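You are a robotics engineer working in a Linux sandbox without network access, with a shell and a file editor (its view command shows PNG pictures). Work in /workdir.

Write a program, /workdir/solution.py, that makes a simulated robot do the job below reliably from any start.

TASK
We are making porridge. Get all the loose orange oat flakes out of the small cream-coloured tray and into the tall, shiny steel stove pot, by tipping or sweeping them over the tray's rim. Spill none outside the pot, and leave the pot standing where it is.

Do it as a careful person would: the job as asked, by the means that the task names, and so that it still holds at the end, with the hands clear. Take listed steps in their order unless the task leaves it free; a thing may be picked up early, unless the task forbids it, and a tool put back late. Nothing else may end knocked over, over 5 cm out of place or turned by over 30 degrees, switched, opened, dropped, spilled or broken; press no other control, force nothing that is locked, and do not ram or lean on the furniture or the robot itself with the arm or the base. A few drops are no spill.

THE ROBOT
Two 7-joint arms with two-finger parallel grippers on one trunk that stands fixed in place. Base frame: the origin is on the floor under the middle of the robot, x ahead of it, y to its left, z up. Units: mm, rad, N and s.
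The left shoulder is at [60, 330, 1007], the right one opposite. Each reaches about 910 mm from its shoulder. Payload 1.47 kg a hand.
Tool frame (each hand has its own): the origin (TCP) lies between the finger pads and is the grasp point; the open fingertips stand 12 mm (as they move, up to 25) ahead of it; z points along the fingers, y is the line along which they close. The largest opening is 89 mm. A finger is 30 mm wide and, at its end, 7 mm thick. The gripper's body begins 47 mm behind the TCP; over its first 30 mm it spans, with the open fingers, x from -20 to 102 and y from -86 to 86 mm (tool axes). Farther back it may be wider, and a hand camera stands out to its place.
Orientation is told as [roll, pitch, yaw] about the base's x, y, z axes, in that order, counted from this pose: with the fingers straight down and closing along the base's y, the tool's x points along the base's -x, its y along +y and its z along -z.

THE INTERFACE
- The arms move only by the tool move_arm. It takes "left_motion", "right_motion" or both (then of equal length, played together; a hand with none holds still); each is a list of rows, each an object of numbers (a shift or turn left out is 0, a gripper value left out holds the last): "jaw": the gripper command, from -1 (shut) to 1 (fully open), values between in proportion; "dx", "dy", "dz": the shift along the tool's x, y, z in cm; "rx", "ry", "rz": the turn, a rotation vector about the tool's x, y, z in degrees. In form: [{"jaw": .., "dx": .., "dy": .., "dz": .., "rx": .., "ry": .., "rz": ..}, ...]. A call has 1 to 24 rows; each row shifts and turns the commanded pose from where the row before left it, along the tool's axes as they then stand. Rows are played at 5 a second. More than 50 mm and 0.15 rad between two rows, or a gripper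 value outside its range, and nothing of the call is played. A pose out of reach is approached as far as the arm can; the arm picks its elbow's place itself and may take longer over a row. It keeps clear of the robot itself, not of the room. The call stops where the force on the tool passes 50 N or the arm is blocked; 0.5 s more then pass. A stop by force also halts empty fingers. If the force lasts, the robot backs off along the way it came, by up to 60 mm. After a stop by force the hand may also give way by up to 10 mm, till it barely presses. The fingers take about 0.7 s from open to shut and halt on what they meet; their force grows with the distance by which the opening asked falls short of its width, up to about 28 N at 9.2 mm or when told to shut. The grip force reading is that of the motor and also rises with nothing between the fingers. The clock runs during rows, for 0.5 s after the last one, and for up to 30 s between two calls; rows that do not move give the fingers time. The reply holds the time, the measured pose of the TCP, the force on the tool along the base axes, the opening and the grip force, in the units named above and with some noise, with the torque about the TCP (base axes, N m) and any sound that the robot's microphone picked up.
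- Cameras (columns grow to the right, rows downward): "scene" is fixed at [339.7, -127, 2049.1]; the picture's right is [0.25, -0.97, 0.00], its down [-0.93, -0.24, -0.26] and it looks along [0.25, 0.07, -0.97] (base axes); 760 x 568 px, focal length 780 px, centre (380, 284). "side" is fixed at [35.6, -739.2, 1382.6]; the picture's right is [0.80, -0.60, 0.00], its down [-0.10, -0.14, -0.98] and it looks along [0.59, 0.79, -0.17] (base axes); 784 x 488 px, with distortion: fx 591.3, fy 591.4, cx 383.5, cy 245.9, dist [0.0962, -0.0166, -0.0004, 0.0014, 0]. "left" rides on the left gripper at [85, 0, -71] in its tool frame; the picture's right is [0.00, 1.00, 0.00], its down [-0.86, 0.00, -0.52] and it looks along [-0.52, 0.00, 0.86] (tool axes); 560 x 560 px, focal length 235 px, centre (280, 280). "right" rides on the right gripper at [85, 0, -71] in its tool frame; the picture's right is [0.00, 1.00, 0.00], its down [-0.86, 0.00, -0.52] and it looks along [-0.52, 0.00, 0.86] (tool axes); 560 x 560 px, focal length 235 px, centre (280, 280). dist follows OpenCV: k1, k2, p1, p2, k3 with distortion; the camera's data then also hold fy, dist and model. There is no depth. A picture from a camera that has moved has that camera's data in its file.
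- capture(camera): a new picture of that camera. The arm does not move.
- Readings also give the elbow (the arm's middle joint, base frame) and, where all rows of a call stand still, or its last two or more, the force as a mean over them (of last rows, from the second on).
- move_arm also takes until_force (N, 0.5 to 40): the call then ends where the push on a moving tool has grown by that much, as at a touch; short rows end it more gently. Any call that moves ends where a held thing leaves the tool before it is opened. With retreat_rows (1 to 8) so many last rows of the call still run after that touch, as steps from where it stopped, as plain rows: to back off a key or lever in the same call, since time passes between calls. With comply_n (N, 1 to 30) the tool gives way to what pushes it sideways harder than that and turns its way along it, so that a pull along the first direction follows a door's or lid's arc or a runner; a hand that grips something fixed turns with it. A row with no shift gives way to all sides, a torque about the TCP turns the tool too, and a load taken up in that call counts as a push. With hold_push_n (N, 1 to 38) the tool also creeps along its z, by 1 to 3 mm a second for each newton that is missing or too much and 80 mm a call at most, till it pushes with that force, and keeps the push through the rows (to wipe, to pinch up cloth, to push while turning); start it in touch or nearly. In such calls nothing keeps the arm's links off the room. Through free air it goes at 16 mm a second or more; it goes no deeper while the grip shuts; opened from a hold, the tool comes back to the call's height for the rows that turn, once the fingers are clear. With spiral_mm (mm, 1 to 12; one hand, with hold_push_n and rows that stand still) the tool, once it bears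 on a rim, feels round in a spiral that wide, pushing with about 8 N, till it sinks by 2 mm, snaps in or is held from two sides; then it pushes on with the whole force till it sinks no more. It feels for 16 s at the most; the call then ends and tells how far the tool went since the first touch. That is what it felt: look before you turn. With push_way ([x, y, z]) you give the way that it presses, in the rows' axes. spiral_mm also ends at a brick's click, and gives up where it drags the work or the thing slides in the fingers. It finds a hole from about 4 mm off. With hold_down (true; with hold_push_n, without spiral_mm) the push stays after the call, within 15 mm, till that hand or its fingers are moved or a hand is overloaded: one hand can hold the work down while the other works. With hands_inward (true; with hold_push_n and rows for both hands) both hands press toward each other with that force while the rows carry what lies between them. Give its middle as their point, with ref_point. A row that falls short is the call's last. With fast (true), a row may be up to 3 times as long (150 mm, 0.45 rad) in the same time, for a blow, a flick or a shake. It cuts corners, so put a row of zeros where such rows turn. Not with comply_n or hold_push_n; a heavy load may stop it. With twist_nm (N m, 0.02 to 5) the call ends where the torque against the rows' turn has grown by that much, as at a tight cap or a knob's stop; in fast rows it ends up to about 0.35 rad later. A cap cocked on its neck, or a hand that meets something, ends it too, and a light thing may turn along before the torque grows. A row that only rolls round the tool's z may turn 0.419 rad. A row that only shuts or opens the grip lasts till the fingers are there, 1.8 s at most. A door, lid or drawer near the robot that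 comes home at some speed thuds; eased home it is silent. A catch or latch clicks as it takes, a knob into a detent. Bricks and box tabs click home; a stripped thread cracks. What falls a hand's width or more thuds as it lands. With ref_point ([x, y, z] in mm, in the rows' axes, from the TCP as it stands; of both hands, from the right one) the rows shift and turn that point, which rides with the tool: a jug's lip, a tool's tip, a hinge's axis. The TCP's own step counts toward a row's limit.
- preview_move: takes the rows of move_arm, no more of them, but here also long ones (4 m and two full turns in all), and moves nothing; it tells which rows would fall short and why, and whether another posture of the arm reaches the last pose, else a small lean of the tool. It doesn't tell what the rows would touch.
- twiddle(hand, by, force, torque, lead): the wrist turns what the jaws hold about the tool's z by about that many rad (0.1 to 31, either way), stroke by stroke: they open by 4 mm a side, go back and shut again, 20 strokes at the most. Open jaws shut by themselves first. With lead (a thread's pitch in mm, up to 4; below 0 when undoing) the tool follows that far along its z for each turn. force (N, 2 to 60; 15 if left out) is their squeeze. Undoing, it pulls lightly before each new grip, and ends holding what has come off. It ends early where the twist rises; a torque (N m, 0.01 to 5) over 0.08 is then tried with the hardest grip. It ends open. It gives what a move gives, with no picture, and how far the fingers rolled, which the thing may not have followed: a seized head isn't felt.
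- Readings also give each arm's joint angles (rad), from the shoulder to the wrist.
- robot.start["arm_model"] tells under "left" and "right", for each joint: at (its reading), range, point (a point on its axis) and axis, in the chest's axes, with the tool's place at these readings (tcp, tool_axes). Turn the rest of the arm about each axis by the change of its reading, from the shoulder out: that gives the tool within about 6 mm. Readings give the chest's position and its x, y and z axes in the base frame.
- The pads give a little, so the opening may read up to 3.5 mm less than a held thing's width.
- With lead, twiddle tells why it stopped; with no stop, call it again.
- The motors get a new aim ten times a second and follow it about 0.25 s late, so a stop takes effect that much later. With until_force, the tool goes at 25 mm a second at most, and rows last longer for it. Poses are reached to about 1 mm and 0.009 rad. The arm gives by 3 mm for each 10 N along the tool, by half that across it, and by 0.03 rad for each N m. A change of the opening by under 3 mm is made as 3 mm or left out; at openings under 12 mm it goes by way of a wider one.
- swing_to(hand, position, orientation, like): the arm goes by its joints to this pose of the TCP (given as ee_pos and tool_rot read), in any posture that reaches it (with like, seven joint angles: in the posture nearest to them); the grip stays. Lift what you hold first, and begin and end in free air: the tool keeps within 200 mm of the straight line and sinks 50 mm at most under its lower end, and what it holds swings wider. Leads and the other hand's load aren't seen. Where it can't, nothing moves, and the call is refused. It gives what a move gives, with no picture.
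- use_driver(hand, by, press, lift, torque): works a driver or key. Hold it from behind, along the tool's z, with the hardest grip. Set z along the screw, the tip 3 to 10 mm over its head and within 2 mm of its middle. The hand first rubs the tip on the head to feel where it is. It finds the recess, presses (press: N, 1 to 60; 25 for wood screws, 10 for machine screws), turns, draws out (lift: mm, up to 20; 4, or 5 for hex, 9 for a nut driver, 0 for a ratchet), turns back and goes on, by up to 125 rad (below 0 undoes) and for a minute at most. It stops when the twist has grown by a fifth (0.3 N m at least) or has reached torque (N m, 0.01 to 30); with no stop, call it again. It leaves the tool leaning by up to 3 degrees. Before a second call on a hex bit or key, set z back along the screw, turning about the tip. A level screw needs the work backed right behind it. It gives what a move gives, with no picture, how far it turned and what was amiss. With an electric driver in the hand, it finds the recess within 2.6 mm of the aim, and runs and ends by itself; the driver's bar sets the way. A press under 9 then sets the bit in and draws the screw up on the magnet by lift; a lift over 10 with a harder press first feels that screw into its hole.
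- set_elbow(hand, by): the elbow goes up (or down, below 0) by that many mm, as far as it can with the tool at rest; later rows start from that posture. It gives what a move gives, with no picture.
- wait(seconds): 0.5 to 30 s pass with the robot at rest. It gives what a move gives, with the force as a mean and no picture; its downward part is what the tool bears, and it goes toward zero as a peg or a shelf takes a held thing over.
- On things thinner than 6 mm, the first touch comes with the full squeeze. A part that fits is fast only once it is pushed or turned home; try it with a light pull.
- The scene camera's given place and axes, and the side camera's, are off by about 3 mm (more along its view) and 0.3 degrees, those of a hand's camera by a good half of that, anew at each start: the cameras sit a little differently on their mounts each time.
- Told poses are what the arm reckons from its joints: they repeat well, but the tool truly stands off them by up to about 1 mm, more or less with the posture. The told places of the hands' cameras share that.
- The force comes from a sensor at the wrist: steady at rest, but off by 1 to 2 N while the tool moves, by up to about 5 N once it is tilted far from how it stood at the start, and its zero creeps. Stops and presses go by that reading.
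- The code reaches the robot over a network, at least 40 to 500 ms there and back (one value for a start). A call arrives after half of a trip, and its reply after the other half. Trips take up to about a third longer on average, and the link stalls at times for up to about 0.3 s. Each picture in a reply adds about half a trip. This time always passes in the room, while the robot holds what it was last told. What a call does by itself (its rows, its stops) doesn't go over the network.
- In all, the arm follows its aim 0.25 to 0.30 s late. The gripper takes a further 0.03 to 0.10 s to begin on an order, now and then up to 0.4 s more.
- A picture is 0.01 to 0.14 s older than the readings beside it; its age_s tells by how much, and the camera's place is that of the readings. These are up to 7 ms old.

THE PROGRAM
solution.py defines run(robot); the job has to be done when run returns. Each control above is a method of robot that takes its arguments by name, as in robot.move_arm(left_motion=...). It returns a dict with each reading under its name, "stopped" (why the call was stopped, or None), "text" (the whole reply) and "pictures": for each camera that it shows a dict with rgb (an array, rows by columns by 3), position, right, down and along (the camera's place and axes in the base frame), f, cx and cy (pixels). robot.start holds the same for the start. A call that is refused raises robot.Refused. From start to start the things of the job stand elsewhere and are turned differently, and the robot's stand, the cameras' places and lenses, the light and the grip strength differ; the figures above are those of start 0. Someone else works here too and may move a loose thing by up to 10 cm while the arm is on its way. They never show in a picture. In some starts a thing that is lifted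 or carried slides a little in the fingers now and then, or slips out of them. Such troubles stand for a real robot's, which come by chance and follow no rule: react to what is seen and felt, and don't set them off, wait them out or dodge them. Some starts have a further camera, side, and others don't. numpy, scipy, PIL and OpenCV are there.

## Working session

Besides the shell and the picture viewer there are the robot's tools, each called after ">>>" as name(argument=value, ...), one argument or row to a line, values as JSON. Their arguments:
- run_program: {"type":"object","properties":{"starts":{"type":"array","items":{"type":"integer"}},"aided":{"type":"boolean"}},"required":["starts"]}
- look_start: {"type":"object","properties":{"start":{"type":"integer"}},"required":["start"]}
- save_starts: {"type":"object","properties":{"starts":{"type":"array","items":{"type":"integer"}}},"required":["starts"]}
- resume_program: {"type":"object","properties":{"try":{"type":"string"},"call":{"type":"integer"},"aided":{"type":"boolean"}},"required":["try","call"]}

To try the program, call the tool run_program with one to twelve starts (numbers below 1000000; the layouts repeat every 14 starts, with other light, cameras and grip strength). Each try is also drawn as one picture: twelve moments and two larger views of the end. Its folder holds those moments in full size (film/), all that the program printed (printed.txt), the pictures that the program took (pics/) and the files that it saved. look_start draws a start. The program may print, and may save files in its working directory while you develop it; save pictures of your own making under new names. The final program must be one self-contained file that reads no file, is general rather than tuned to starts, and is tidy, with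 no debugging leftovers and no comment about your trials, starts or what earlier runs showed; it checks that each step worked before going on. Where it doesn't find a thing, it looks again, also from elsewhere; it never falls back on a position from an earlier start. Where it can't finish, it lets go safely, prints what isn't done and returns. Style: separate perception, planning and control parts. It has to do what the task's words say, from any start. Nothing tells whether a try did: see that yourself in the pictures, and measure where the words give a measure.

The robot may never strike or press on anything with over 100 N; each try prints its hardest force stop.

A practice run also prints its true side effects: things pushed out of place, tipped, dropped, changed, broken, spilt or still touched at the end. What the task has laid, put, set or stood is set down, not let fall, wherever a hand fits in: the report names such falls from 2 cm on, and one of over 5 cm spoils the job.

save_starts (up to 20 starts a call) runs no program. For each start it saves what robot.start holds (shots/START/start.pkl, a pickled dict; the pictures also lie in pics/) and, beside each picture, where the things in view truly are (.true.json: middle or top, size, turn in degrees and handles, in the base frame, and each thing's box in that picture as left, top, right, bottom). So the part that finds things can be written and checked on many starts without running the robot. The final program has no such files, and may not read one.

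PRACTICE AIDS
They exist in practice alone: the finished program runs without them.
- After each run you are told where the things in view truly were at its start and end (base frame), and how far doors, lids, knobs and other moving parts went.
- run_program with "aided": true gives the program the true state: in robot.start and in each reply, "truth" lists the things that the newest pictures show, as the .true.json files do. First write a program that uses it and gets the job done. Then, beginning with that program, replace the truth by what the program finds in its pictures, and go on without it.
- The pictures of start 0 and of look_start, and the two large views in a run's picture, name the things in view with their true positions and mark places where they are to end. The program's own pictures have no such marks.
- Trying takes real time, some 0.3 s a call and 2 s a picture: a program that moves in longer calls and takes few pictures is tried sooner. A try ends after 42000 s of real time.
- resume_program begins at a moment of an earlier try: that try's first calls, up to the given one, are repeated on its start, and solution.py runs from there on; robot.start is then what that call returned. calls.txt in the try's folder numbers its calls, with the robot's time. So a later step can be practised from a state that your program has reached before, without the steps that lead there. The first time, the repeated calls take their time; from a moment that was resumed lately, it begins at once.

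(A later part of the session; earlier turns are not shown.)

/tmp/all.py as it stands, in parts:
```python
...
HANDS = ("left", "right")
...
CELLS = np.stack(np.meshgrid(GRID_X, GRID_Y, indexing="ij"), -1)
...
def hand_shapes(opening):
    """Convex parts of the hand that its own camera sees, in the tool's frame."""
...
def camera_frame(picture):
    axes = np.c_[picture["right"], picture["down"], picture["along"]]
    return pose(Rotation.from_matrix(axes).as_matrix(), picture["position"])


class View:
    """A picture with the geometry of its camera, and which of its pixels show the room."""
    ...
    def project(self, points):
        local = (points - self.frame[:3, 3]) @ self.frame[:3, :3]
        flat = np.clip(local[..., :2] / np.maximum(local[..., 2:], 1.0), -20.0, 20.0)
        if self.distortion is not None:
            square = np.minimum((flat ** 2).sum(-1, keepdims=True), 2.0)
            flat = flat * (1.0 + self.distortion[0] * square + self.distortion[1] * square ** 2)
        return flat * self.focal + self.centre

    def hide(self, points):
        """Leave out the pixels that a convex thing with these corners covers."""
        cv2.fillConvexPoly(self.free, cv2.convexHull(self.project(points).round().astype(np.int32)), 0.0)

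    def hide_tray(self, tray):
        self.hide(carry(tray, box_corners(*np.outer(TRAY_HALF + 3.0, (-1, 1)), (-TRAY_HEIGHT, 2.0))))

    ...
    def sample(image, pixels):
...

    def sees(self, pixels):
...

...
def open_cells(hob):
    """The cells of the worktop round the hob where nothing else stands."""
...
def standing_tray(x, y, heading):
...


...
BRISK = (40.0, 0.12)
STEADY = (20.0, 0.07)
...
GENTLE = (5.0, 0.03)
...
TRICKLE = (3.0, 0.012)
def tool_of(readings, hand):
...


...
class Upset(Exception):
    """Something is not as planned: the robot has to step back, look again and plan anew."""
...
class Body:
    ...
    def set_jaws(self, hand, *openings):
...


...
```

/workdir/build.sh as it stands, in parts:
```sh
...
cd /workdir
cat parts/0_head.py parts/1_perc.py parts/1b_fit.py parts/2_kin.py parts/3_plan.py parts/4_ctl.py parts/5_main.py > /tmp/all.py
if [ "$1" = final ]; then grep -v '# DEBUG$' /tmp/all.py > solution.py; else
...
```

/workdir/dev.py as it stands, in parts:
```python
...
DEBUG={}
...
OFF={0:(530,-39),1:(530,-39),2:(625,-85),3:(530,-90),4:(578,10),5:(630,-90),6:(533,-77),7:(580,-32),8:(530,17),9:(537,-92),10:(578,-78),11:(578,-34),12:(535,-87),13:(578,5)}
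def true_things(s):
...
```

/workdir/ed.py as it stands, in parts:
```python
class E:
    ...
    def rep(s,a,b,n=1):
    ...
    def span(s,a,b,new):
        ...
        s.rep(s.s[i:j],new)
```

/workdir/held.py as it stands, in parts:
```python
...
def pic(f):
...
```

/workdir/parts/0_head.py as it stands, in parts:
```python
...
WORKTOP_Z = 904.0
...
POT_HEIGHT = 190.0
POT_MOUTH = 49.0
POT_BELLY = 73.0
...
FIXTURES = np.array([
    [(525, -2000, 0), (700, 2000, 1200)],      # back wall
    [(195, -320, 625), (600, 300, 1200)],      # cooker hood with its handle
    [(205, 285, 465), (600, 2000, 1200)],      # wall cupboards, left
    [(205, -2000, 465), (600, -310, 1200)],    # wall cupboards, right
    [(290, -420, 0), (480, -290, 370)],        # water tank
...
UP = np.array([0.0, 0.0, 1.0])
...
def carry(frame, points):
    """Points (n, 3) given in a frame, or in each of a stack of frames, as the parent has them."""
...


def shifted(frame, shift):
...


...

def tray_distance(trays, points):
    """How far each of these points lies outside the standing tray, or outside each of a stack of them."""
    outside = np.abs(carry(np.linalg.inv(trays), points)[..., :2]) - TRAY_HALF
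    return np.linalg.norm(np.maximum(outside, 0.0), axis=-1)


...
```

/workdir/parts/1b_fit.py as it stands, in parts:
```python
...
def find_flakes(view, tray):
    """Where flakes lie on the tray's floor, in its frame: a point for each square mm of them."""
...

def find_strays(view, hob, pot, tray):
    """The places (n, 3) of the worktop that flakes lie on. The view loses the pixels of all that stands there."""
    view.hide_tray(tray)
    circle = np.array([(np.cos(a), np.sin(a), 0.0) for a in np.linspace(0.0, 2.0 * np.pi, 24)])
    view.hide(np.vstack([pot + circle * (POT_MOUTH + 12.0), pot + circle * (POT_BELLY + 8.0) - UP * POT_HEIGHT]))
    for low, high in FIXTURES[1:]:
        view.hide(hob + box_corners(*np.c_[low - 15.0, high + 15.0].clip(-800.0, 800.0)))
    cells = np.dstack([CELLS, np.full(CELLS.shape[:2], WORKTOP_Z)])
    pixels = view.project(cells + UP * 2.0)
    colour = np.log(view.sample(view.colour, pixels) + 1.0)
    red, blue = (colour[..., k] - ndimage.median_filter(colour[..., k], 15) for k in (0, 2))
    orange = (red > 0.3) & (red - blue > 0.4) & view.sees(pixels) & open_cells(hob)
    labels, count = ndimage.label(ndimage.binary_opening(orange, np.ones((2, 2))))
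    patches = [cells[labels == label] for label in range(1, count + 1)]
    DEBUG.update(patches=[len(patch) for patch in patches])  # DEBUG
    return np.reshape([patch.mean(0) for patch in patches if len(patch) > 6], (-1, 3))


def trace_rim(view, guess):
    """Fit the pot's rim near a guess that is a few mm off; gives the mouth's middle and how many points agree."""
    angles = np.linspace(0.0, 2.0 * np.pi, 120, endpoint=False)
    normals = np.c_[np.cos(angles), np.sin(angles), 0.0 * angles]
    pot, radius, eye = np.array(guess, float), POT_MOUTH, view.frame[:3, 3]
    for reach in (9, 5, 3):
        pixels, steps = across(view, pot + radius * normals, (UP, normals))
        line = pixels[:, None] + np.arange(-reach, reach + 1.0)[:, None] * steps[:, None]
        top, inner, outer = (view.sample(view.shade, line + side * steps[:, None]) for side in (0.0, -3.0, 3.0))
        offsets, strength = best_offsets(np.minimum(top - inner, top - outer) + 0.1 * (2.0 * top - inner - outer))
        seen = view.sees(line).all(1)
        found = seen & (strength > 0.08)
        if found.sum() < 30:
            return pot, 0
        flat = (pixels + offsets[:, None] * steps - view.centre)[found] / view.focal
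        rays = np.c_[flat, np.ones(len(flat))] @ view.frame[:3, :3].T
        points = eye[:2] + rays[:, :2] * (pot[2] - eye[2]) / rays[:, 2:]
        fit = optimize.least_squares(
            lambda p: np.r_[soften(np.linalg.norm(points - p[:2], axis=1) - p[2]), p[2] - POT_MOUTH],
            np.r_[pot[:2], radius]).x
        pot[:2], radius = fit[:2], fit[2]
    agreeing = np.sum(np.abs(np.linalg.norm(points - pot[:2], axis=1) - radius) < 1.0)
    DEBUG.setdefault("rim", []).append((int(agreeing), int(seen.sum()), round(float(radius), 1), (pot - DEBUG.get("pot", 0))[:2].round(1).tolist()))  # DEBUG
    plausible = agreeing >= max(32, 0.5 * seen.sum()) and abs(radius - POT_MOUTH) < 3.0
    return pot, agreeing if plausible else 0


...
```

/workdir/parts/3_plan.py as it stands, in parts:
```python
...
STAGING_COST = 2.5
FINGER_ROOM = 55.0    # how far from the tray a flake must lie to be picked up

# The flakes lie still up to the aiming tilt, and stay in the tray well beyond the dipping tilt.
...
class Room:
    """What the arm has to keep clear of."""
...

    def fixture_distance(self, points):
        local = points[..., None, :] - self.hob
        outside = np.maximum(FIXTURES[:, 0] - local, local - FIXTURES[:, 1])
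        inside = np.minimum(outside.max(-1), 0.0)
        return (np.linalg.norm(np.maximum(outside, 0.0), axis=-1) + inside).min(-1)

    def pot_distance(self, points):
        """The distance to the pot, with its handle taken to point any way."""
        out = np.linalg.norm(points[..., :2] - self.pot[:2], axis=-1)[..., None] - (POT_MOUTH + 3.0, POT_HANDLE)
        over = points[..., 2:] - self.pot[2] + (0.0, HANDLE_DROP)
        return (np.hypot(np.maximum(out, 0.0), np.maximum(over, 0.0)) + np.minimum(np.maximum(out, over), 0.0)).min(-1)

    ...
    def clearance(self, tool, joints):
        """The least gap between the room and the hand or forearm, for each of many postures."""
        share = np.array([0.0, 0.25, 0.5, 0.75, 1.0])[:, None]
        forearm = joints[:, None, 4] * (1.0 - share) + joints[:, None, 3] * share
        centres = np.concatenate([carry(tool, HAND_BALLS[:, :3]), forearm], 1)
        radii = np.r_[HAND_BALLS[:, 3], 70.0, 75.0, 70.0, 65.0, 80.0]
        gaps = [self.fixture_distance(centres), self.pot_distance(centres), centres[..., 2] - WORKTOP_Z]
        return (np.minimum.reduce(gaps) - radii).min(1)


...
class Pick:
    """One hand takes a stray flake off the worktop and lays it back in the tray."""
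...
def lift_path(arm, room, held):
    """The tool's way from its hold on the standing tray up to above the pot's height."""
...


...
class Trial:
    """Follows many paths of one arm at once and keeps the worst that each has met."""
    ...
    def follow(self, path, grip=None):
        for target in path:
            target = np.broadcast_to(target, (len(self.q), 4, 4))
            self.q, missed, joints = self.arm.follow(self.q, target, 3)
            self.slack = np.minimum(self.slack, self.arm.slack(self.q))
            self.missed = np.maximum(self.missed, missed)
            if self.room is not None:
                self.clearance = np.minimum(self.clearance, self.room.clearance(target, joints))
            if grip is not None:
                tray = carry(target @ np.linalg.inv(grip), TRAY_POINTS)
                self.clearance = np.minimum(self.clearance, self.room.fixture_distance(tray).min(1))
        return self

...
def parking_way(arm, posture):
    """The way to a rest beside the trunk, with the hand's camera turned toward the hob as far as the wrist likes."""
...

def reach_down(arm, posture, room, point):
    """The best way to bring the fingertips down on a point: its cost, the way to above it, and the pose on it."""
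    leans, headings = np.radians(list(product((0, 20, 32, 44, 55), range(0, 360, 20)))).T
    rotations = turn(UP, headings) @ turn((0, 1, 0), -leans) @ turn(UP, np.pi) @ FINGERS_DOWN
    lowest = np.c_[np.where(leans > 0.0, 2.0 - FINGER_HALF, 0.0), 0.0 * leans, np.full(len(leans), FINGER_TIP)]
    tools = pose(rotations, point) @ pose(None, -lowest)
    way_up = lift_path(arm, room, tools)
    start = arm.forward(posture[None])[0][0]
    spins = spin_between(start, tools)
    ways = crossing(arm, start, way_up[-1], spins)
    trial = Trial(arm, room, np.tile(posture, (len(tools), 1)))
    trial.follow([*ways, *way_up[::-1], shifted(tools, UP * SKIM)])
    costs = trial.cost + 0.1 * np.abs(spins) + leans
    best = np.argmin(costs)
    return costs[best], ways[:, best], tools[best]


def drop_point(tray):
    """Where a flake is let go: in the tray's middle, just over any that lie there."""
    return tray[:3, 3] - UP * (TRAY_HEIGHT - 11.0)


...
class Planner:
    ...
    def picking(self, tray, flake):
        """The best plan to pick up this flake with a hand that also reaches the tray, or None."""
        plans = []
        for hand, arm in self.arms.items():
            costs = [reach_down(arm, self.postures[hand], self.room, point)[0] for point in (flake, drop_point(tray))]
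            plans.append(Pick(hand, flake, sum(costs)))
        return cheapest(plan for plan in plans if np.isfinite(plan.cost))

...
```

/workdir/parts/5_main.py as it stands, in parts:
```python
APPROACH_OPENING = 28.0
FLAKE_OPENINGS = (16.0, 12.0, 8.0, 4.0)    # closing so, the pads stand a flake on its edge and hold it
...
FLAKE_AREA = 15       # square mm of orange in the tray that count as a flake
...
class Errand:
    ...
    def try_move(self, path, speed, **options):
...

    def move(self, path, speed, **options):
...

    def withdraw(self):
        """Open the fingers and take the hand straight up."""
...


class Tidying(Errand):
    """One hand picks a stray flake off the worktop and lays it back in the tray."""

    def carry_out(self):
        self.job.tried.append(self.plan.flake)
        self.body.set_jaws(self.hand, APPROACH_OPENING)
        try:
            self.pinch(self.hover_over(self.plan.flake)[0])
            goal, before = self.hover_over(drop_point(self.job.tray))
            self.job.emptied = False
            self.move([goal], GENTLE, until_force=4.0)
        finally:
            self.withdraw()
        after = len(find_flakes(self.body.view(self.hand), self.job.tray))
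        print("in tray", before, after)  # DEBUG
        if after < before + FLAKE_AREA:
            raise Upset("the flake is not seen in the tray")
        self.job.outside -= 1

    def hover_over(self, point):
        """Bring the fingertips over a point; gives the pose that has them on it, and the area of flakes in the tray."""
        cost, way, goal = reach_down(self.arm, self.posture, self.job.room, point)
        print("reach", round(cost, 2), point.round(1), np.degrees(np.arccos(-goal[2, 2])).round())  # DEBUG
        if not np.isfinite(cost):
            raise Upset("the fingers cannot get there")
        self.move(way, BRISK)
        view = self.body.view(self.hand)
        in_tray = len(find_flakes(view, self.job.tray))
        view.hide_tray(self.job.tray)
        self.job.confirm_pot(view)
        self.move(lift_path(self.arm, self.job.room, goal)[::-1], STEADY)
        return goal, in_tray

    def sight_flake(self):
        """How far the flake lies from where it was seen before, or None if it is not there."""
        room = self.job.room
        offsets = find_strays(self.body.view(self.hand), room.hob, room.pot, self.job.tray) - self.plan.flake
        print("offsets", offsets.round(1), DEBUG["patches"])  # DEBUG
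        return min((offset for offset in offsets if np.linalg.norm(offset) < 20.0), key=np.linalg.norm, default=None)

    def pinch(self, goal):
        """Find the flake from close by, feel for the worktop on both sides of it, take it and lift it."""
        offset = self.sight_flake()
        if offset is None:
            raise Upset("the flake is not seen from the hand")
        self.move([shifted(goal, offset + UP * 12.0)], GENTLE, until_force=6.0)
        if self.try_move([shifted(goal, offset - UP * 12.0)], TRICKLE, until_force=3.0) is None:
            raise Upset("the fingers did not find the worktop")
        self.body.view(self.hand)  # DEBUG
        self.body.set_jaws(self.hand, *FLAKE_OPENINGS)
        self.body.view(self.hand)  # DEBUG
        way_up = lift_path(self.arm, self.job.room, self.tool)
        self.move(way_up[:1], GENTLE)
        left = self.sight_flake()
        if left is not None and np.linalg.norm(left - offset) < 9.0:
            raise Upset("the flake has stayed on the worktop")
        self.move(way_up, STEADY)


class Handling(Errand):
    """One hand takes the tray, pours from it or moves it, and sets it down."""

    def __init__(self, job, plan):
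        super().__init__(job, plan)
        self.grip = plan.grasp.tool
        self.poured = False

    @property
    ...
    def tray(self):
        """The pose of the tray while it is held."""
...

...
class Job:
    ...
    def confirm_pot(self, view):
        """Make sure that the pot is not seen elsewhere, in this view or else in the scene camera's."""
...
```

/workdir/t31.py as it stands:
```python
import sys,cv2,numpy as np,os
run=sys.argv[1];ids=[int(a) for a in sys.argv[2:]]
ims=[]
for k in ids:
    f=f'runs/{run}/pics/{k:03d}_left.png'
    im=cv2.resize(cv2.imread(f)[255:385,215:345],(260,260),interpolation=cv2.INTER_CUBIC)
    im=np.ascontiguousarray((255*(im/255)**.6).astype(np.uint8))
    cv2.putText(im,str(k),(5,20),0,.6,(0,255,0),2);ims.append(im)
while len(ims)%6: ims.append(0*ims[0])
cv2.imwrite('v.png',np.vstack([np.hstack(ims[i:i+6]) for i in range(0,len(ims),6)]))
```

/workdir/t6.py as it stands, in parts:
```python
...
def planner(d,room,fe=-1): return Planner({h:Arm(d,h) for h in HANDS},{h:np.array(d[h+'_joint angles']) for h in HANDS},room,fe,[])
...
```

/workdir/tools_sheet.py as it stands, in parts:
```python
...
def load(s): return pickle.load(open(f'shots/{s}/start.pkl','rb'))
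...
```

View /workdir/v.png

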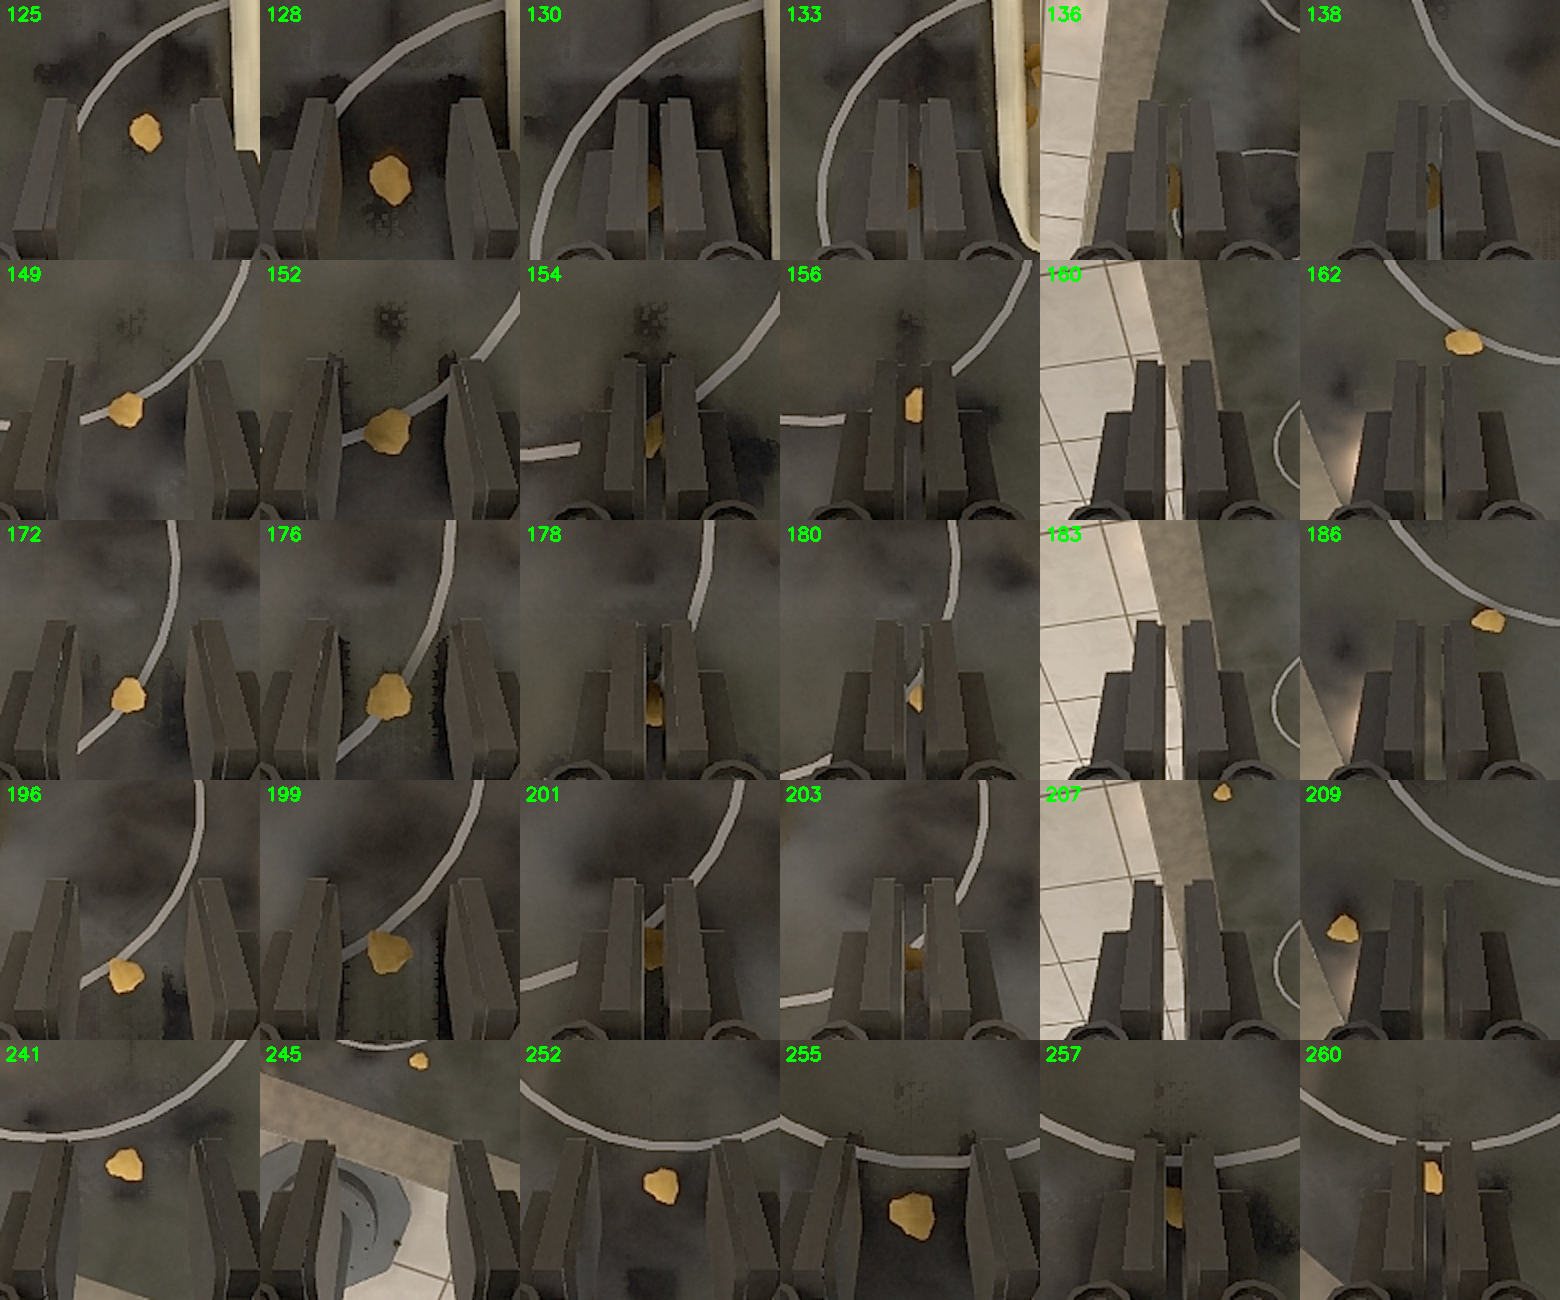

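```bash
cd /workdir; sed -n 8,26p runs/025_start367/debug.txt | cut -c1-170; python3 t31.py 025_start367 98 101 104 106 110 112  219 222 224 226 229 232 ; cat t30.py; cat held.py dev.py
```

```text
offsets [[-41.4  87.6   0. ]
 [  5.   -2.9   0. ]] [29, 37]
    152.1 l 9 [596.9, 44.6, 940.7] [0.087, 0.552, 0.541, 1.443, -0.291, 1.227, 2.407] [0.6, -0.2, -0.3] 28.1 0.0 
    154.1 l 10 [597.0, 44.4, 929.3] [0.089, 0.559, 0.534, 1.464, -0.295, 1.199, 2.41] [0.3, -0.4, 0.4] 28.1 0.1 stopped in row 7 (left hand): the force on the tool change
    156.9 l 6 [596.6, 45.0, 929.4] [0.087, 0.555, 0.534, 1.468, -0.293, 1.197, 2.409] [0.1, -0.4, -0.5] 3.3 0.1 
    160.2 l 12 [596.4, 45.0, 974.5] [0.103, 0.529, 0.534, 1.374, -0.271, 1.311, 2.391] [0.0, -0.4, -0.6] 3.3 0.1 
offsets [[-42.6  87.5   0. ]
 [ 11.7  36.4   0. ]] [29, 38]
    164.1 l 12 [538.7, 75.9, 1153.7] [0.113, 0.347, 0.534, 1.094, -0.178, 1.742, 2.337] [1.0, -0.5, -0.5] 3.3 0.1 
reach 0.0 [590.  10. 907.] 0.0
    165.4 l 3 [522.8, 51.5, 1157.3] [0.162, 0.347, 0.543, 1.086, -0.182, 1.752, 2.391] [0.5, -0.4, -0.3] 3.3 0.1 
    168.7 l 12 [590.1, 9.5, 976.4] [0.182, 0.576, 0.524, 1.295, -0.279, 1.339, 2.443] [0.5, -0.1, -0.2] 3.3 0.1 
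    171.9 l 11 [588.8, 10.5, 932.4] [0.15, 0.602, 0.548, 1.395, -0.319, 1.237, 2.471] [0.7, -0.6, -0.3] 3.3 0.1 
    173.3 l 3 [588.8, 10.5, 932.4] [0.15, 0.602, 0.548, 1.395, -0.318, 1.237, 2.471] [0.7, -0.5, -0.3] 28.1 0.0 
    177.0 l 15 [517.3, 53.9, 1164.1] [0.154, 0.333, 0.552, 1.084, -0.178, 1.77, 2.393] [0.4, -0.5, -0.2] 28.1 0.0 
    181.4 l 14 [340.7, 461.6, 1306.7] [-0.438, -0.222, -0.003, 1.227, 0.005, 2.138, 1.997] [0.3, -0.6, -0.4] 28.1 0.0 
survey 1 False [[546. 135. 904.]
 [599.  86. 904.]] [528. -82. 904.] [ 738.5 -130.3 1094. ] [693.4 128.5] 14.3 -1.0 0.85
TRIAL 20 (16.0, 12.0, 8.0, 4.0)
from t6 import *
s=3;d=load(s);tray,pot=true_things(s);hob=np.r_[OFF[s],904.]
room=Room(hob,pot);P=planner(d,room)
for h in HANDS:
    arm=P.arms[h];q=P.postures[h]
    P.postures[h]=Trial(arm,None,q[None]).follow(parking_way(arm,q)).q[0]
for x in range(-20,400,50):
    row=[]
    for y in range(350,-351,-50):
        p=hob+(x,y,0);o=[]
        for h in HANDS:
            c,w,g=reach_down(P.arms[h],P.postures[h],room,p)
            o.append(f'{np.degrees(np.arccos(-g[2,2])):2.0f}' if np.isfinite(c) else ' .')
        row.append('/'.join(o))
    print(f'{x:4d}',*row)
print(pot-hob,tray[:3,3]-hob)
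S=hob+np.array([[-21.0, 271.0, 0.0], [137.0, 124.0, 0.0], [164.0, 200.0, 0.0]])
tray=standing_tray(630,151,np.radians(16))
print(tray_distance(tray,S))
t0=time.time();print(P.tidying(tray,list(S)),time.time()-t0)
t0=time.time();print(show(P.tidying(tray,[S[0],S[2]])),time.time()-t0)
# offline sequences of held-tray views from earlier runs
from dev import *
import re,os
from PIL import Image
MOUNT=None
def pic(f):
    d=json.load(open(f[:-4]+'.json'));d['rgb']=np.array(Image.open(f).convert('RGB'));return d
def sequences(run):
    s=int(run.split('start')[1])
    st=load(s%14)
    mounts={h:np.linalg.inv(tool_of(st,h))@camera_frame(st['pictures'][h]) for h in HANDS}
    fs=[f for f in sorted(glob.glob(f'runs/{run}/pics/*.png')) if ('left' in f or 'right' in f) and not os.path.basename(f).startswith('000')]
    out=[];k=0;tilt=0;fe=0
    for l in open(f'runs/{run}/debug.txt'):
        w=l.split()
        if not w or l[0]==' ': continue
        if w[0]=='survey': fe=float(w[-2])
        if w[0]=='plan' and len(w)>1:
            a=[np.array(x.split(),float) for x in re.findall(r'\[([^\]]*)\]',l)[:3]]
            g=Grasp(a[0],a[1],np.radians(a[2][0]),24.)
            if g.tool[0,3]*fe>0: g=replace(g,depth=21.)
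            hand=w[1];tilt=0
        if w[0]=='tilt': tilt=float(w[1])
        if w[0]=='tray': k+=1
        if w[0]=='calibrate': out.append(dict(grasp=g,hand=hand,mount=mounts[hand],files=[(fs[k],0)]));k+=1
        if w[0]=='grip': out[-1]['files'].append((fs[k],tilt));k+=1
    assert k==len(fs),(run,k,len(fs))
    return out
def hand_view(f,mount,err):
    v=View(pic(f));v.tool=v.frame@np.linalg.inv(mount);v.frame=v.frame@pose(None,err)
    for sh in hand_shapes(3.0): v.hide(carry(v.tool,sh))
    return v
def calibrated(seq):
    grip=seq['grasp'].tool
    view=hand_view(seq['files'][0][0],seq['mount'],np.zeros(3))
    in_hand=locate_held_tray(view,np.linalg.inv(grip))
    tray,closing=view.tool@in_hand,view.tool[:3,1]
    error=UP*(WORKTOP_Z+TRAY_HEIGHT-tray[2,3])-closing*(in_hand@grip)[1,3]
    err=view.frame[:3,:3].T@error
    standing=standing_tray(*(tray[:3,3]+error)[:2],heading_of(view.tool@np.linalg.inv(grip)))
    return np.linalg.inv(view.tool)@standing,err
RUNS=sorted(os.path.basename(os.path.dirname(f)) for f in glob.glob('runs/00[6-9]*/debug.txt')+glob.glob('runs/01*/debug.txt'))
import time,pickle,json,glob,sys
DEBUG={}
for f in ['0_head','1_perc','1b_fit','2_kin','3_plan','4_ctl','5_main']: exec(compile(open(f'/workdir/parts/{f}.py').read(),f,'exec'))
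from tools_sheet import load,truth
OFF={0:(530,-39),1:(530,-39),2:(625,-85),3:(530,-90),4:(578,10),5:(630,-90),6:(533,-77),7:(580,-32),8:(530,17),9:(537,-92),10:(578,-78),11:(578,-34),12:(535,-87),13:(578,5)}
def true_things(s):
    T=truth(s);t=T['steel stove pot'];a=np.radians(t['yaw'])
    pot=np.r_[np.array(t['centre'][:2])-25.5*np.array([np.cos(a),np.sin(a)]),1094]
    t=T['nut tray'];return pose(turn(UP,np.radians(t['yaw'])),t['centre'][:2]+[939]),pot
def start_views(d):
    V={}
    for c in ('scene','left','right'):
        v=View(d['pictures'][c])
        if c!='scene':
            v.tool=tool_of(d,c)
            for sh in hand_shapes(d[c+'_gripper_width']): v.hide(carry(v.tool,sh))
        V[c]=v
    return V
```

View /workdir/v.png

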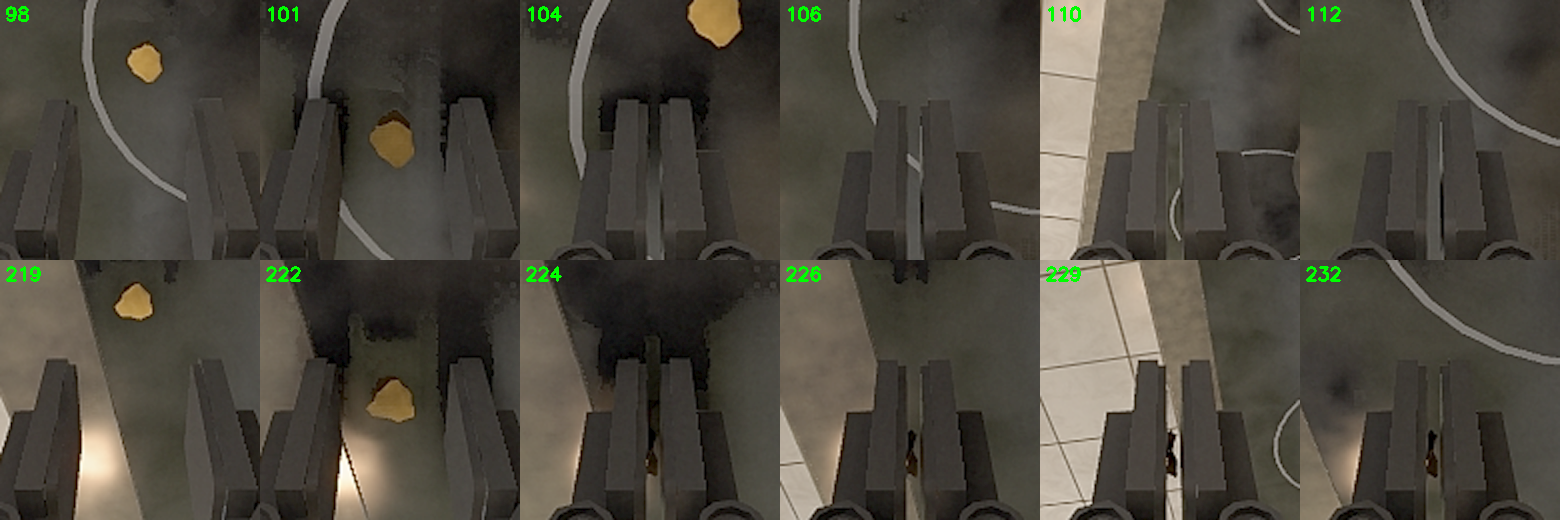

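```bash
cd /workdir; cat > t32.py <<'EOF'
from t6 import *
import dev
src=open('parts/3_plan.py').read()
a=src.index('def reach_down');b=src.index('def drop_point')
exec(src[a:b].replace('(0, 20, 32, 44, 55)','(0,10,20)'))
for s in (3,0,4,5):
    d=load(s);tray,pot=true_things(s);hob=np.r_[OFF[s],904.]
    room=Room(hob,pot);P=planner(d,room)
    for h in HANDS:
        arm=P.arms[h];q=P.postures[h]
        P.postures[h]=Trial(arm,None,q[None]).follow(parking_way(arm,q)).q[0]
    print(s,hob,'pot',(pot-hob)[:2].round(),'tray',(tray[:3,3]-hob)[:2].round())
    for x in range(-20,300,50):
        row=[]
        for y in range(350,-351,-50):
            p=hob+(x,y,0);o=[]
            for h in HANDS:
                c,w,g=reach_down(P.arms[h],P.postures[h],room,p)
                o.append(f'{np.degrees(np.arccos(-g[2,2])):2.0f}' if np.isfinite(c) else ' .')
            row.append('/'.join(o))
        print(f'{x:4d}',*row)
EOF
python3 t32.py
```

```text
3 [530. -90. 904.] pot [213. -41.] tray [115. 242.]
 -20  0/20  0/20  0/10  0/ 0  0/ 0  0/ 0  0/ 0  0/ 0  0/ 0 10/ 0 20/ 0 20/ 0  ./ 0  ./ 0  ./ 0
  30  0/ .  0/20  0/20  0/10  0/ 0  0/ 0  0/ 0  0/ 0 20/20 20/20 20/ 0  ./ 0  ./ 0  ./ 0  ./ 0
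  80  0/ .  0/20  0/20  0/20  0/10  0/ 0  ./ .  ./ .  ./ .  ./ .  ./ .  ./ 0  ./ 0  ./ 0  ./ 0
 130  0/ .  0/ .  0/ .  0/20  0/20  ./ .  ./ .  ./ .  ./ .  ./ .  ./ .  ./20  ./ 0  ./ 0  ./ 0
 180  0/ .  0/ . 10/ . 10/ . 20/ .  ./ .  ./ .  ./ .  ./ .  ./ .  ./ .  ./ .  ./ 0  ./ 0  ./ 0
 230 20/ . 20/ . 20/ . 20/ . 20/ .  ./ .  ./ .  ./ .  ./ .  ./ .  ./ .  ./ .  ./20  ./20  ./ .
 280 20/ .  ./ .  ./ .  ./ .  ./ .  ./ .  ./ .  ./ .  ./ .  ./ .  ./ .  ./ .  ./ .  ./ .  ./ .
0 [530. -39. 904.] pot [ 122. -187.] tray [139. 174.]
 -20  0/ .  0/20  0/20  0/10  0/ 0  0/ 0  0/ 0  0/ 0  0/ 0  ./ .  ./ .  ./ .  ./ .  ./20  ./ 0
  30  0/ .  0/ .  0/20  0/20  0/10  0/ 0  0/ 0  0/ 0  ./ .  ./ .  ./ .  ./ .  ./ .  ./ .  ./20
  80  0/ .  0/ .  0/20  0/20  0/20  0/10  0/ 0 20/20  ./ .  ./ .  ./ .  ./ .  ./ .  ./ .  ./ .
 130  0/ .  0/ .  0/ .  0/ .  0/20  0/20 10/10 20/20  ./ .  ./ .  ./ .  ./ .  ./ .  ./ .  ./ .
 180  0/ .  0/ .  0/ . 10/ . 10/ . 20/20 20/20 20/ .  ./ .  ./ .  ./ .  ./ .  ./ .  ./ .  ./ .
 230 20/ . 20/ . 20/ . 20/ . 20/ . 20/ . 20/ .  ./ .  ./ .  ./ .  ./ .  ./ .  ./ .  ./ .  ./ .
 280 20/ .  ./ .  ./ .  ./ .  ./ .  ./ .  ./ .  ./ .  ./ .  ./ .  ./ .  ./ .  ./ .  ./ .  ./ .
4 [578.  10. 904.] pot [ 159. -111.] tray [ 65. 216.]
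 -20  0/ .  0/ .  0/20  0/20  0/20  0/10  0/ 0  0/ 0 20/20 20/ . 20/ 0 20/ 0 20/ 0  ./ 0  ./ 0
  30  0/ .  0/ .  0/ .  0/20  0/20  0/20  0/10  ./ .  ./ .  ./ .  ./ .  ./ .  ./20  ./ 0  ./ 0
  80  0/ .  0/ .  0/ .  0/ .  0/20  0/20 20/ .  ./ .  ./ .  ./ .  ./ .  ./ .  ./ .  ./20  ./ 0
 130  0/ .  0/ .  0/ .  0/ . 10/ . 10/ .  ./ .  ./ .  ./ .  ./ .  ./ .  ./ .  ./ .  ./20  ./ 0
 180 10/ . 10/ . 20/ . 20/ . 20/ . 20/ .  ./ .  ./ .  ./ .  ./ .  ./ .  ./ .  ./ .  ./20  ./20
 230 20/ . 20/ . 20/ . 20/ . 20/ .  ./ .  ./ .  ./ .  ./ .  ./ .  ./ .  ./ .  ./ .  ./20  ./ .
 280  ./ .  ./ .  ./ .  ./ .  ./ .  ./ .  ./ .  ./ .  ./ .  ./ .  ./ .  ./ .  ./ .  ./ .  ./ .
5 [630. -90. 904.] pot [ 125. -193.] tray [122.  87.]
 -20  0/ .  0/20  0/20  0/20  0/10  0/ 0  0/ 0 10/ 0 20/ 0  ./ .  ./ .  ./ .  ./ .  ./20  ./ 0
  30  0/ .  0/ .  0/ .  0/20  0/20 10/10 20/10 20/ 0  ./ .  ./ .  ./ .  ./ .  ./ .  ./ .  ./20
  80  0/ .  0/ . 10/ . 10/ . 20/20 20/20 20/20  ./20  ./ .  ./ .  ./ .  ./ .  ./ .  ./ .  ./ .
 130 20/ . 20/ . 20/ . 20/ . 20/ . 20/ .  ./20  ./20  ./ .  ./ .  ./ .  ./ .  ./ .  ./ .  ./ .
 180 20/ . 20/ . 20/ .  ./ .  ./ .  ./ .  ./ .  ./ .  ./ .  ./ .  ./ .  ./ .  ./ .  ./ .  ./ .
 230  ./ .  ./ .  ./ .  ./ .  ./ .  ./ .  ./ .  ./ .  ./ .  ./ .  ./ .  ./ .  ./ .  ./ .  ./ .
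 280  ./ .  ./ .  ./ .  ./ .  ./ .  ./ .  ./ .  ./ .  ./ .  ./ .  ./ .  ./ .  ./ .  ./ .  ./ .
```

```bash
cd /workdir; python3 - <<'EOF'
from ed import E
e=E('parts/0_head.py')
e.rep('''def tray_distance(trays, points):''','''def fixture_distance(hob, points):
    """How far each of these points lies outside the nearest fixture."""
    local = points[..., None, :] - hob
    outside = np.maximum(FIXTURES[:, 0] - local, local - FIXTURES[:, 1])
    inside = np.minimum(outside.max(-1), 0.0)
    return (np.linalg.norm(np.maximum(outside, 0.0), axis=-1) + inside).min(-1)


def tray_distance(trays, points):''')
e=E('parts/3_plan.py')
e.span('    def fixture_distance(self, points):','    def pot_distance','')
e.rep('self.fixture_distance(centres)','fixture_distance(self.hob, centres)')
e.rep('self.room.fixture_distance(tray)','fixture_distance(self.room.hob, tray)')
e.rep('''FINGER_ROOM = 55.0    # how far from the tray a flake must lie to be picked up
''','''
# A flake is picked up with the fingers nearly upright, and so far from the tray at least.
PINCH_LEANS, DROP_LEANS = (0, 10, 20), (0, 20, 32, 44)
FINGER_ROOM = 55.0
''')
e.rep('def reach_down(arm, posture, room, point):','def reach_down(arm, posture, room, point, leans):')
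e.rep('product((0, 20, 32, 44, 55), range(0, 360, 20))','product(leans, range(0, 360, 20))')
e.rep('''            costs = [reach_down(arm, self.postures[hand], self.room, point)[0] for point in (flake, drop_point(tray))]
            plans.append(Pick(hand, flake, sum(costs)))
''','''            costs = [reach_down(arm, self.postures[hand], self.room, *goal)[0]
                     for goal in ((flake, PINCH_LEANS), (drop_point(tray), DROP_LEANS))]
            plans.append(Pick(hand, flake, sum(costs)))
''')
e=E('parts/1b_fit.py')
e.span('def find_strays','def trace_rim','''def find_strays(view, hob, pot, tray):
    """The places (n, 3) of the worktop that flakes lie on. The view loses the pixels of the tray and the pot."""
    view.hide_tray(tray)
    circle = np.array([(np.cos(a), np.sin(a), 0.0) for a in np.linspace(0.0, 2.0 * np.pi, 24)])
    view.hide(np.vstack([pot + circle * (POT_MOUTH + 12.0), pot + circle * (POT_BELLY + 8.0) - UP * POT_HEIGHT]))
    cells = np.dstack([CELLS, np.full(CELLS.shape[:2], WORKTOP_Z)])
    pixels = view.project(cells + UP * 2.0)
    colour = np.log(view.sample(view.colour, pixels) + 1.0)
    red, blue = (colour[..., k] - ndimage.median_filter(colour[..., k], 15) for k in (0, 2))
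    orange = (red > 0.3) & (red - blue > 0.4) & view.sees(pixels) & open_cells(hob)
    labels, count = ndimage.label(ndimage.binary_opening(orange, np.ones((2, 2))))
    patches = [cells[labels == label] for label in range(1, count + 1)]
    DEBUG.update(patches=[len(patch) for patch in patches])  # DEBUG
    places = np.reshape([patch.mean(0) for patch in patches if len(patch) > 6], (-1, 3))
    sight_lines = np.linspace(places, view.frame[:3, 3], 100)
    return places[fixture_distance(hob, sight_lines).min(0) > 15.0]


''')
e=E('parts/5_main.py')
e.span('class Tidying(Errand)','class Handling(Errand)','''class Tidying(Errand):
    """One hand picks a stray flake off the worktop and lays it back in the tray."""

    def carry_out(self):
        self.job.tried.append(self.plan.flake)
        self.body.set_jaws(self.hand, APPROACH_OPENING)
        try:
            self.pinch(self.hover_over(self.plan.flake, PINCH_LEANS)[0])
            goal, before = self.hover_over(drop_point(self.job.tray), DROP_LEANS)
            self.move([goal], GENTLE, until_force=4.0)
        finally:
            self.withdraw()
        after = len(find_flakes(self.body.view(self.hand), self.job.tray))
        print("in tray", before, after)  # DEBUG
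        if after < before + FLAKE_AREA:
            raise Upset("the flake is not seen in the tray")
        self.job.outside -= 1
        self.job.emptied = False

    def hover_over(self, point, leans):
        """Bring the fingertips over a point; gives the pose that has them on it, and the area of flakes in the tray."""
        cost, way, goal = reach_down(self.arm, self.posture, self.job.room, point, leans)
        print("reach", round(cost, 2), point.round(1), np.degrees(np.arccos(-goal[2, 2])).round())  # DEBUG
        if not np.isfinite(cost):
            raise Upset("the fingers cannot get there")
        self.move(way, BRISK)
        view = self.body.view(self.hand)
        in_tray = len(find_flakes(view, self.job.tray))
        view.hide_tray(self.job.tray)
        self.job.confirm_pot(view)
        self.move(lift_path(self.arm, self.job.room, goal)[::-1], STEADY)
        return goal, in_tray

    def pinch(self, goal):
        """Find the flake from close by, feel for the worktop on both sides of it, take it and lift it."""
        room = self.job.room
        offsets = find_strays(self.body.view(self.hand), room.hob, room.pot, self.job.tray) - self.plan.flake
        print("offsets", offsets.round(1), DEBUG["patches"])  # DEBUG
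        offset = min(offsets, key=np.linalg.norm, default=None)
        if offset is None or np.linalg.norm(offset) > 20.0:
            raise Upset("the flake is not seen from the hand")
        self.move([shifted(goal, offset + UP * 12.0)], GENTLE, until_force=6.0)
        if self.try_move([shifted(goal, offset - UP * 12.0)], TRICKLE, until_force=3.0) is None:
            raise Upset("the fingers did not find the worktop")
        self.body.view(self.hand)  # DEBUG
        self.body.set_jaws(self.hand, *FLAKE_OPENINGS)
        self.body.view(self.hand)  # DEBUG
        self.move(lift_path(self.arm, room, self.tool), STEADY)


''')
EOF
cat > t33.py <<'EOF'
from held import *
hob=np.array([528,-82,904.]);pot=np.array([738.6,-130.3,1094]);tray=standing_tray(693.4,128.5,np.radians(14.3))
st=load(3);mount=np.linalg.inv(tool_of(st,'left'))@camera_frame(st['pictures']['left'])
for run,k in (('025',241),('025',98),('025',125),('024',141),('024',152),('025',252)):
    v=View(pic(f'runs/{run}_start367/pics/{k:03d}_left.png'));v.tool=v.frame@np.linalg.inv(mount)
    for sh in hand_shapes(28.): v.hide(carry(v.tool,sh))
    print(run,k,find_strays(v,hob,pot,tray).round().tolist(),DEBUG['patches'])
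EOF
python3 t33.py; cat t29.py; grep -n "fixture_distance" *.py | head
```

```text
025 241 [[548.0, 137.0, 904.0], [578.0, -1.0, 904.0]] [36, 37]
025 98 [[551.0, 135.0, 904.0], [597.0, 45.0, 904.0]] [29, 37]
025 125 [[550.0, 134.0, 904.0], [604.0, 84.0, 904.0]] [32, 36]
024 141 [[634.0, 54.0, 904.0]] [32]
024 152 [[547.0, 135.0, 904.0], [636.0, 48.0, 904.0]] [32, 8]
025 252 [[549.0, 136.0, 904.0], [579.0, -1.0, 904.0]] [38, 38]
# false strays in scene pictures
from held import *
fs=[]
for d in sorted(glob.glob('runs/01[3-9]_start*')):
    s=int(d.split('start')[1]);sc=sorted(glob.glob(d+'/pics/*scene.png'))
    fs+=[(s,d,f) for f in (sc[1],sc[-1])]
for s,d,f in fs[int(sys.argv[1])::2]:
    hob=np.r_[OFF[s%14],904.]
    p=json.load(open(d+'/pics/000_scene.json'));p['rgb']=np.array(Image.open(f).convert('RGB'))
    v=View(p);tray=find_tray(v,open_cells(hob));pot=find_pot(v,hob,open_cells(hob))
    if tray is None or pot is None: print(f,'not found',tray is None,pot is None);continue
    S=find_strays(v,hob,pot,tray)
    if DEBUG['patches']: print(f,DEBUG['patches'],(S-hob).round().tolist(),flush=True)
solution.py:622:    def fixture_distance(self, points):
solution.py:643:        gaps = [self.fixture_distance(centres), self.pot_distance(centres), centres[..., 2] - WORKTOP_Z]
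solution.py:809:                self.clearance = np.minimum(self.clearance, self.room.fixture_distance(tray).min(1))
t12.py:14:        f,po,w=room.fixture_distance(c)-r,room.pot_distance(c)-r,c[:,2]-904-r
t12.py:15:        tr=room.fixture_distance(carry(x@np.linalg.inv(p.grasp.tool),TRAY_POINTS)).min()
t13.py:12:        if np.linalg.norm(pts[:,:2]-p2[:2],axis=1).min()>90 and room.fixture_distance(pts).min()>10 and t2[0,3]>OFF[s][0]+25 and t2[1,3]<OFF[s][1]+270 and p2[0]>OFF[s][0]+40: break
```

```bash
cd /workdir; (python3 t29.py 0 > /tmp/a0.txt & python3 t29.py 1 > /tmp/a1.txt & wait); cat /tmp/a0.txt /tmp/a1.txt; cat t6.py; nproc
```

```text
runs/017_start339/pics/062_scene.png [44] [[102.0, -158.0, 0.0]]
runs/019_start367/pics/104_scene.png [14, 49, 25] [[-21.0, 271.0, 0.0], [137.0, 124.0, 0.0], [164.0, 200.0, 0.0]]
from dev import *
np.set_printoptions(suppress=True,precision=2,linewidth=200)
def planner(d,room,fe=-1): return Planner({h:Arm(d,h) for h in HANDS},{h:np.array(d[h+'_joint angles']) for h in HANDS},room,fe,[])
def show(p):
    if p is None: return ('None',)
    a=(p.hand,p.grasp.normal[:2],p.grasp.ahead[:2]+0,round(np.degrees(p.grasp.lean)),'roll',round(np.degrees(p.roll)),'cost',round(p.cost,2))
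    if p.pour: return a+('corner',p.pour.corner,'adj' if p.pour.corner@p.grasp.normal[:2]>0 else 'opp',np.degrees([p.pour.heading,p.pour.swing]).round())
    return a+('goal',p.goal[:2,3],round(np.degrees(heading_of(p.goal))))
if __name__=='__main__':
  for s in range(14):
    d=load(s);tray,pot=true_things(s)
    room=Room(np.r_[OFF[s],904.],pot);P=planner(d,room)
    t0=time.time();p=P.emptying(tray)
    print(s,round(time.time()-t0,1),*show(p))
    if p and p.goal is not None: print('      then',*show(P.pouring(p.goal)));print('      direct',*show(P.pouring(tray)))
  pr=Pour(np.array([1,1.]),0,0,0);tl=np.radians(np.arange(35,156,10))
  print(np.c_[np.degrees(tl),carry(pr.profile(tl),[pr.lip])[:,0]].round(1))
2
```

```bash
cd /workdir; cat runs/019_start367/printed.txt; cut -c1-200 runs/019_start367/calls.txt | head -60
```

```text
Looking again: stopped in row 7 (right hand): the held thing left the tool; the commanded pose is now the measured one.
Looking again: stopped in row 7 (right hand): the held thing left the tool; the commanded pose is now the measured one.
Not done: the tray is empty and back in its place, but some flakes lie outside the pot.
1 0.1 s capture
2 7.5 s move_arm
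3 9.4 s move_arm
4 13.3 s move_arm
5 17.2 s move_arm
6 17.3 s capture
7 17.8 s capture
8 20.9 s move_arm
9 21.1 s capture
10 24.1 s move_arm
11 25.8 s move_arm
12 25.9 s capture
13 27.7 s move_arm
14 27.9 s capture
15 30.0 s move_arm
16 31.7 s move_arm
17 33.9 s move_arm
18 37.5 s move_arm
19 41.1 s move_arm
20 41.2 s capture
21 46.0 s move_arm
22 49.5 s move_arm
23 53.0 s move_arm
24 53.1 s capture
25 53.6 s capture
26 56.8 s move_arm
27 56.9 s capture
28 60.2 s move_arm
29 61.9 s move_arm
30 62.0 s capture
31 63.8 s move_arm
32 63.9 s capture
33 66.0 s move_arm
34 67.7 s move_arm
35 70.0 s move_arm
36 73.5 s move_arm
37 77.0 s move_arm
38 77.1 s capture
39 81.2 s move_arm
40 85.3 s move_arm
41 89.1 s move_arm
42 89.2 s capture
43 89.7 s capture
44 92.9 s move_arm
45 93.1 s capture
46 96.1 s move_arm
47 97.8 s move_arm
48 97.9 s capture
49 99.7 s move_arm
50 99.9 s capture
51 103.4 s move_arm
52 103.5 s capture
53 108.5 s move_arm
54 108.7 s capture
55 110.3 s move_arm
56 115.0 s move_arm
57 115.2 s capture
58 119.6 s move_arm
59 119.8 s capture
60 124.3 s move_arm
```

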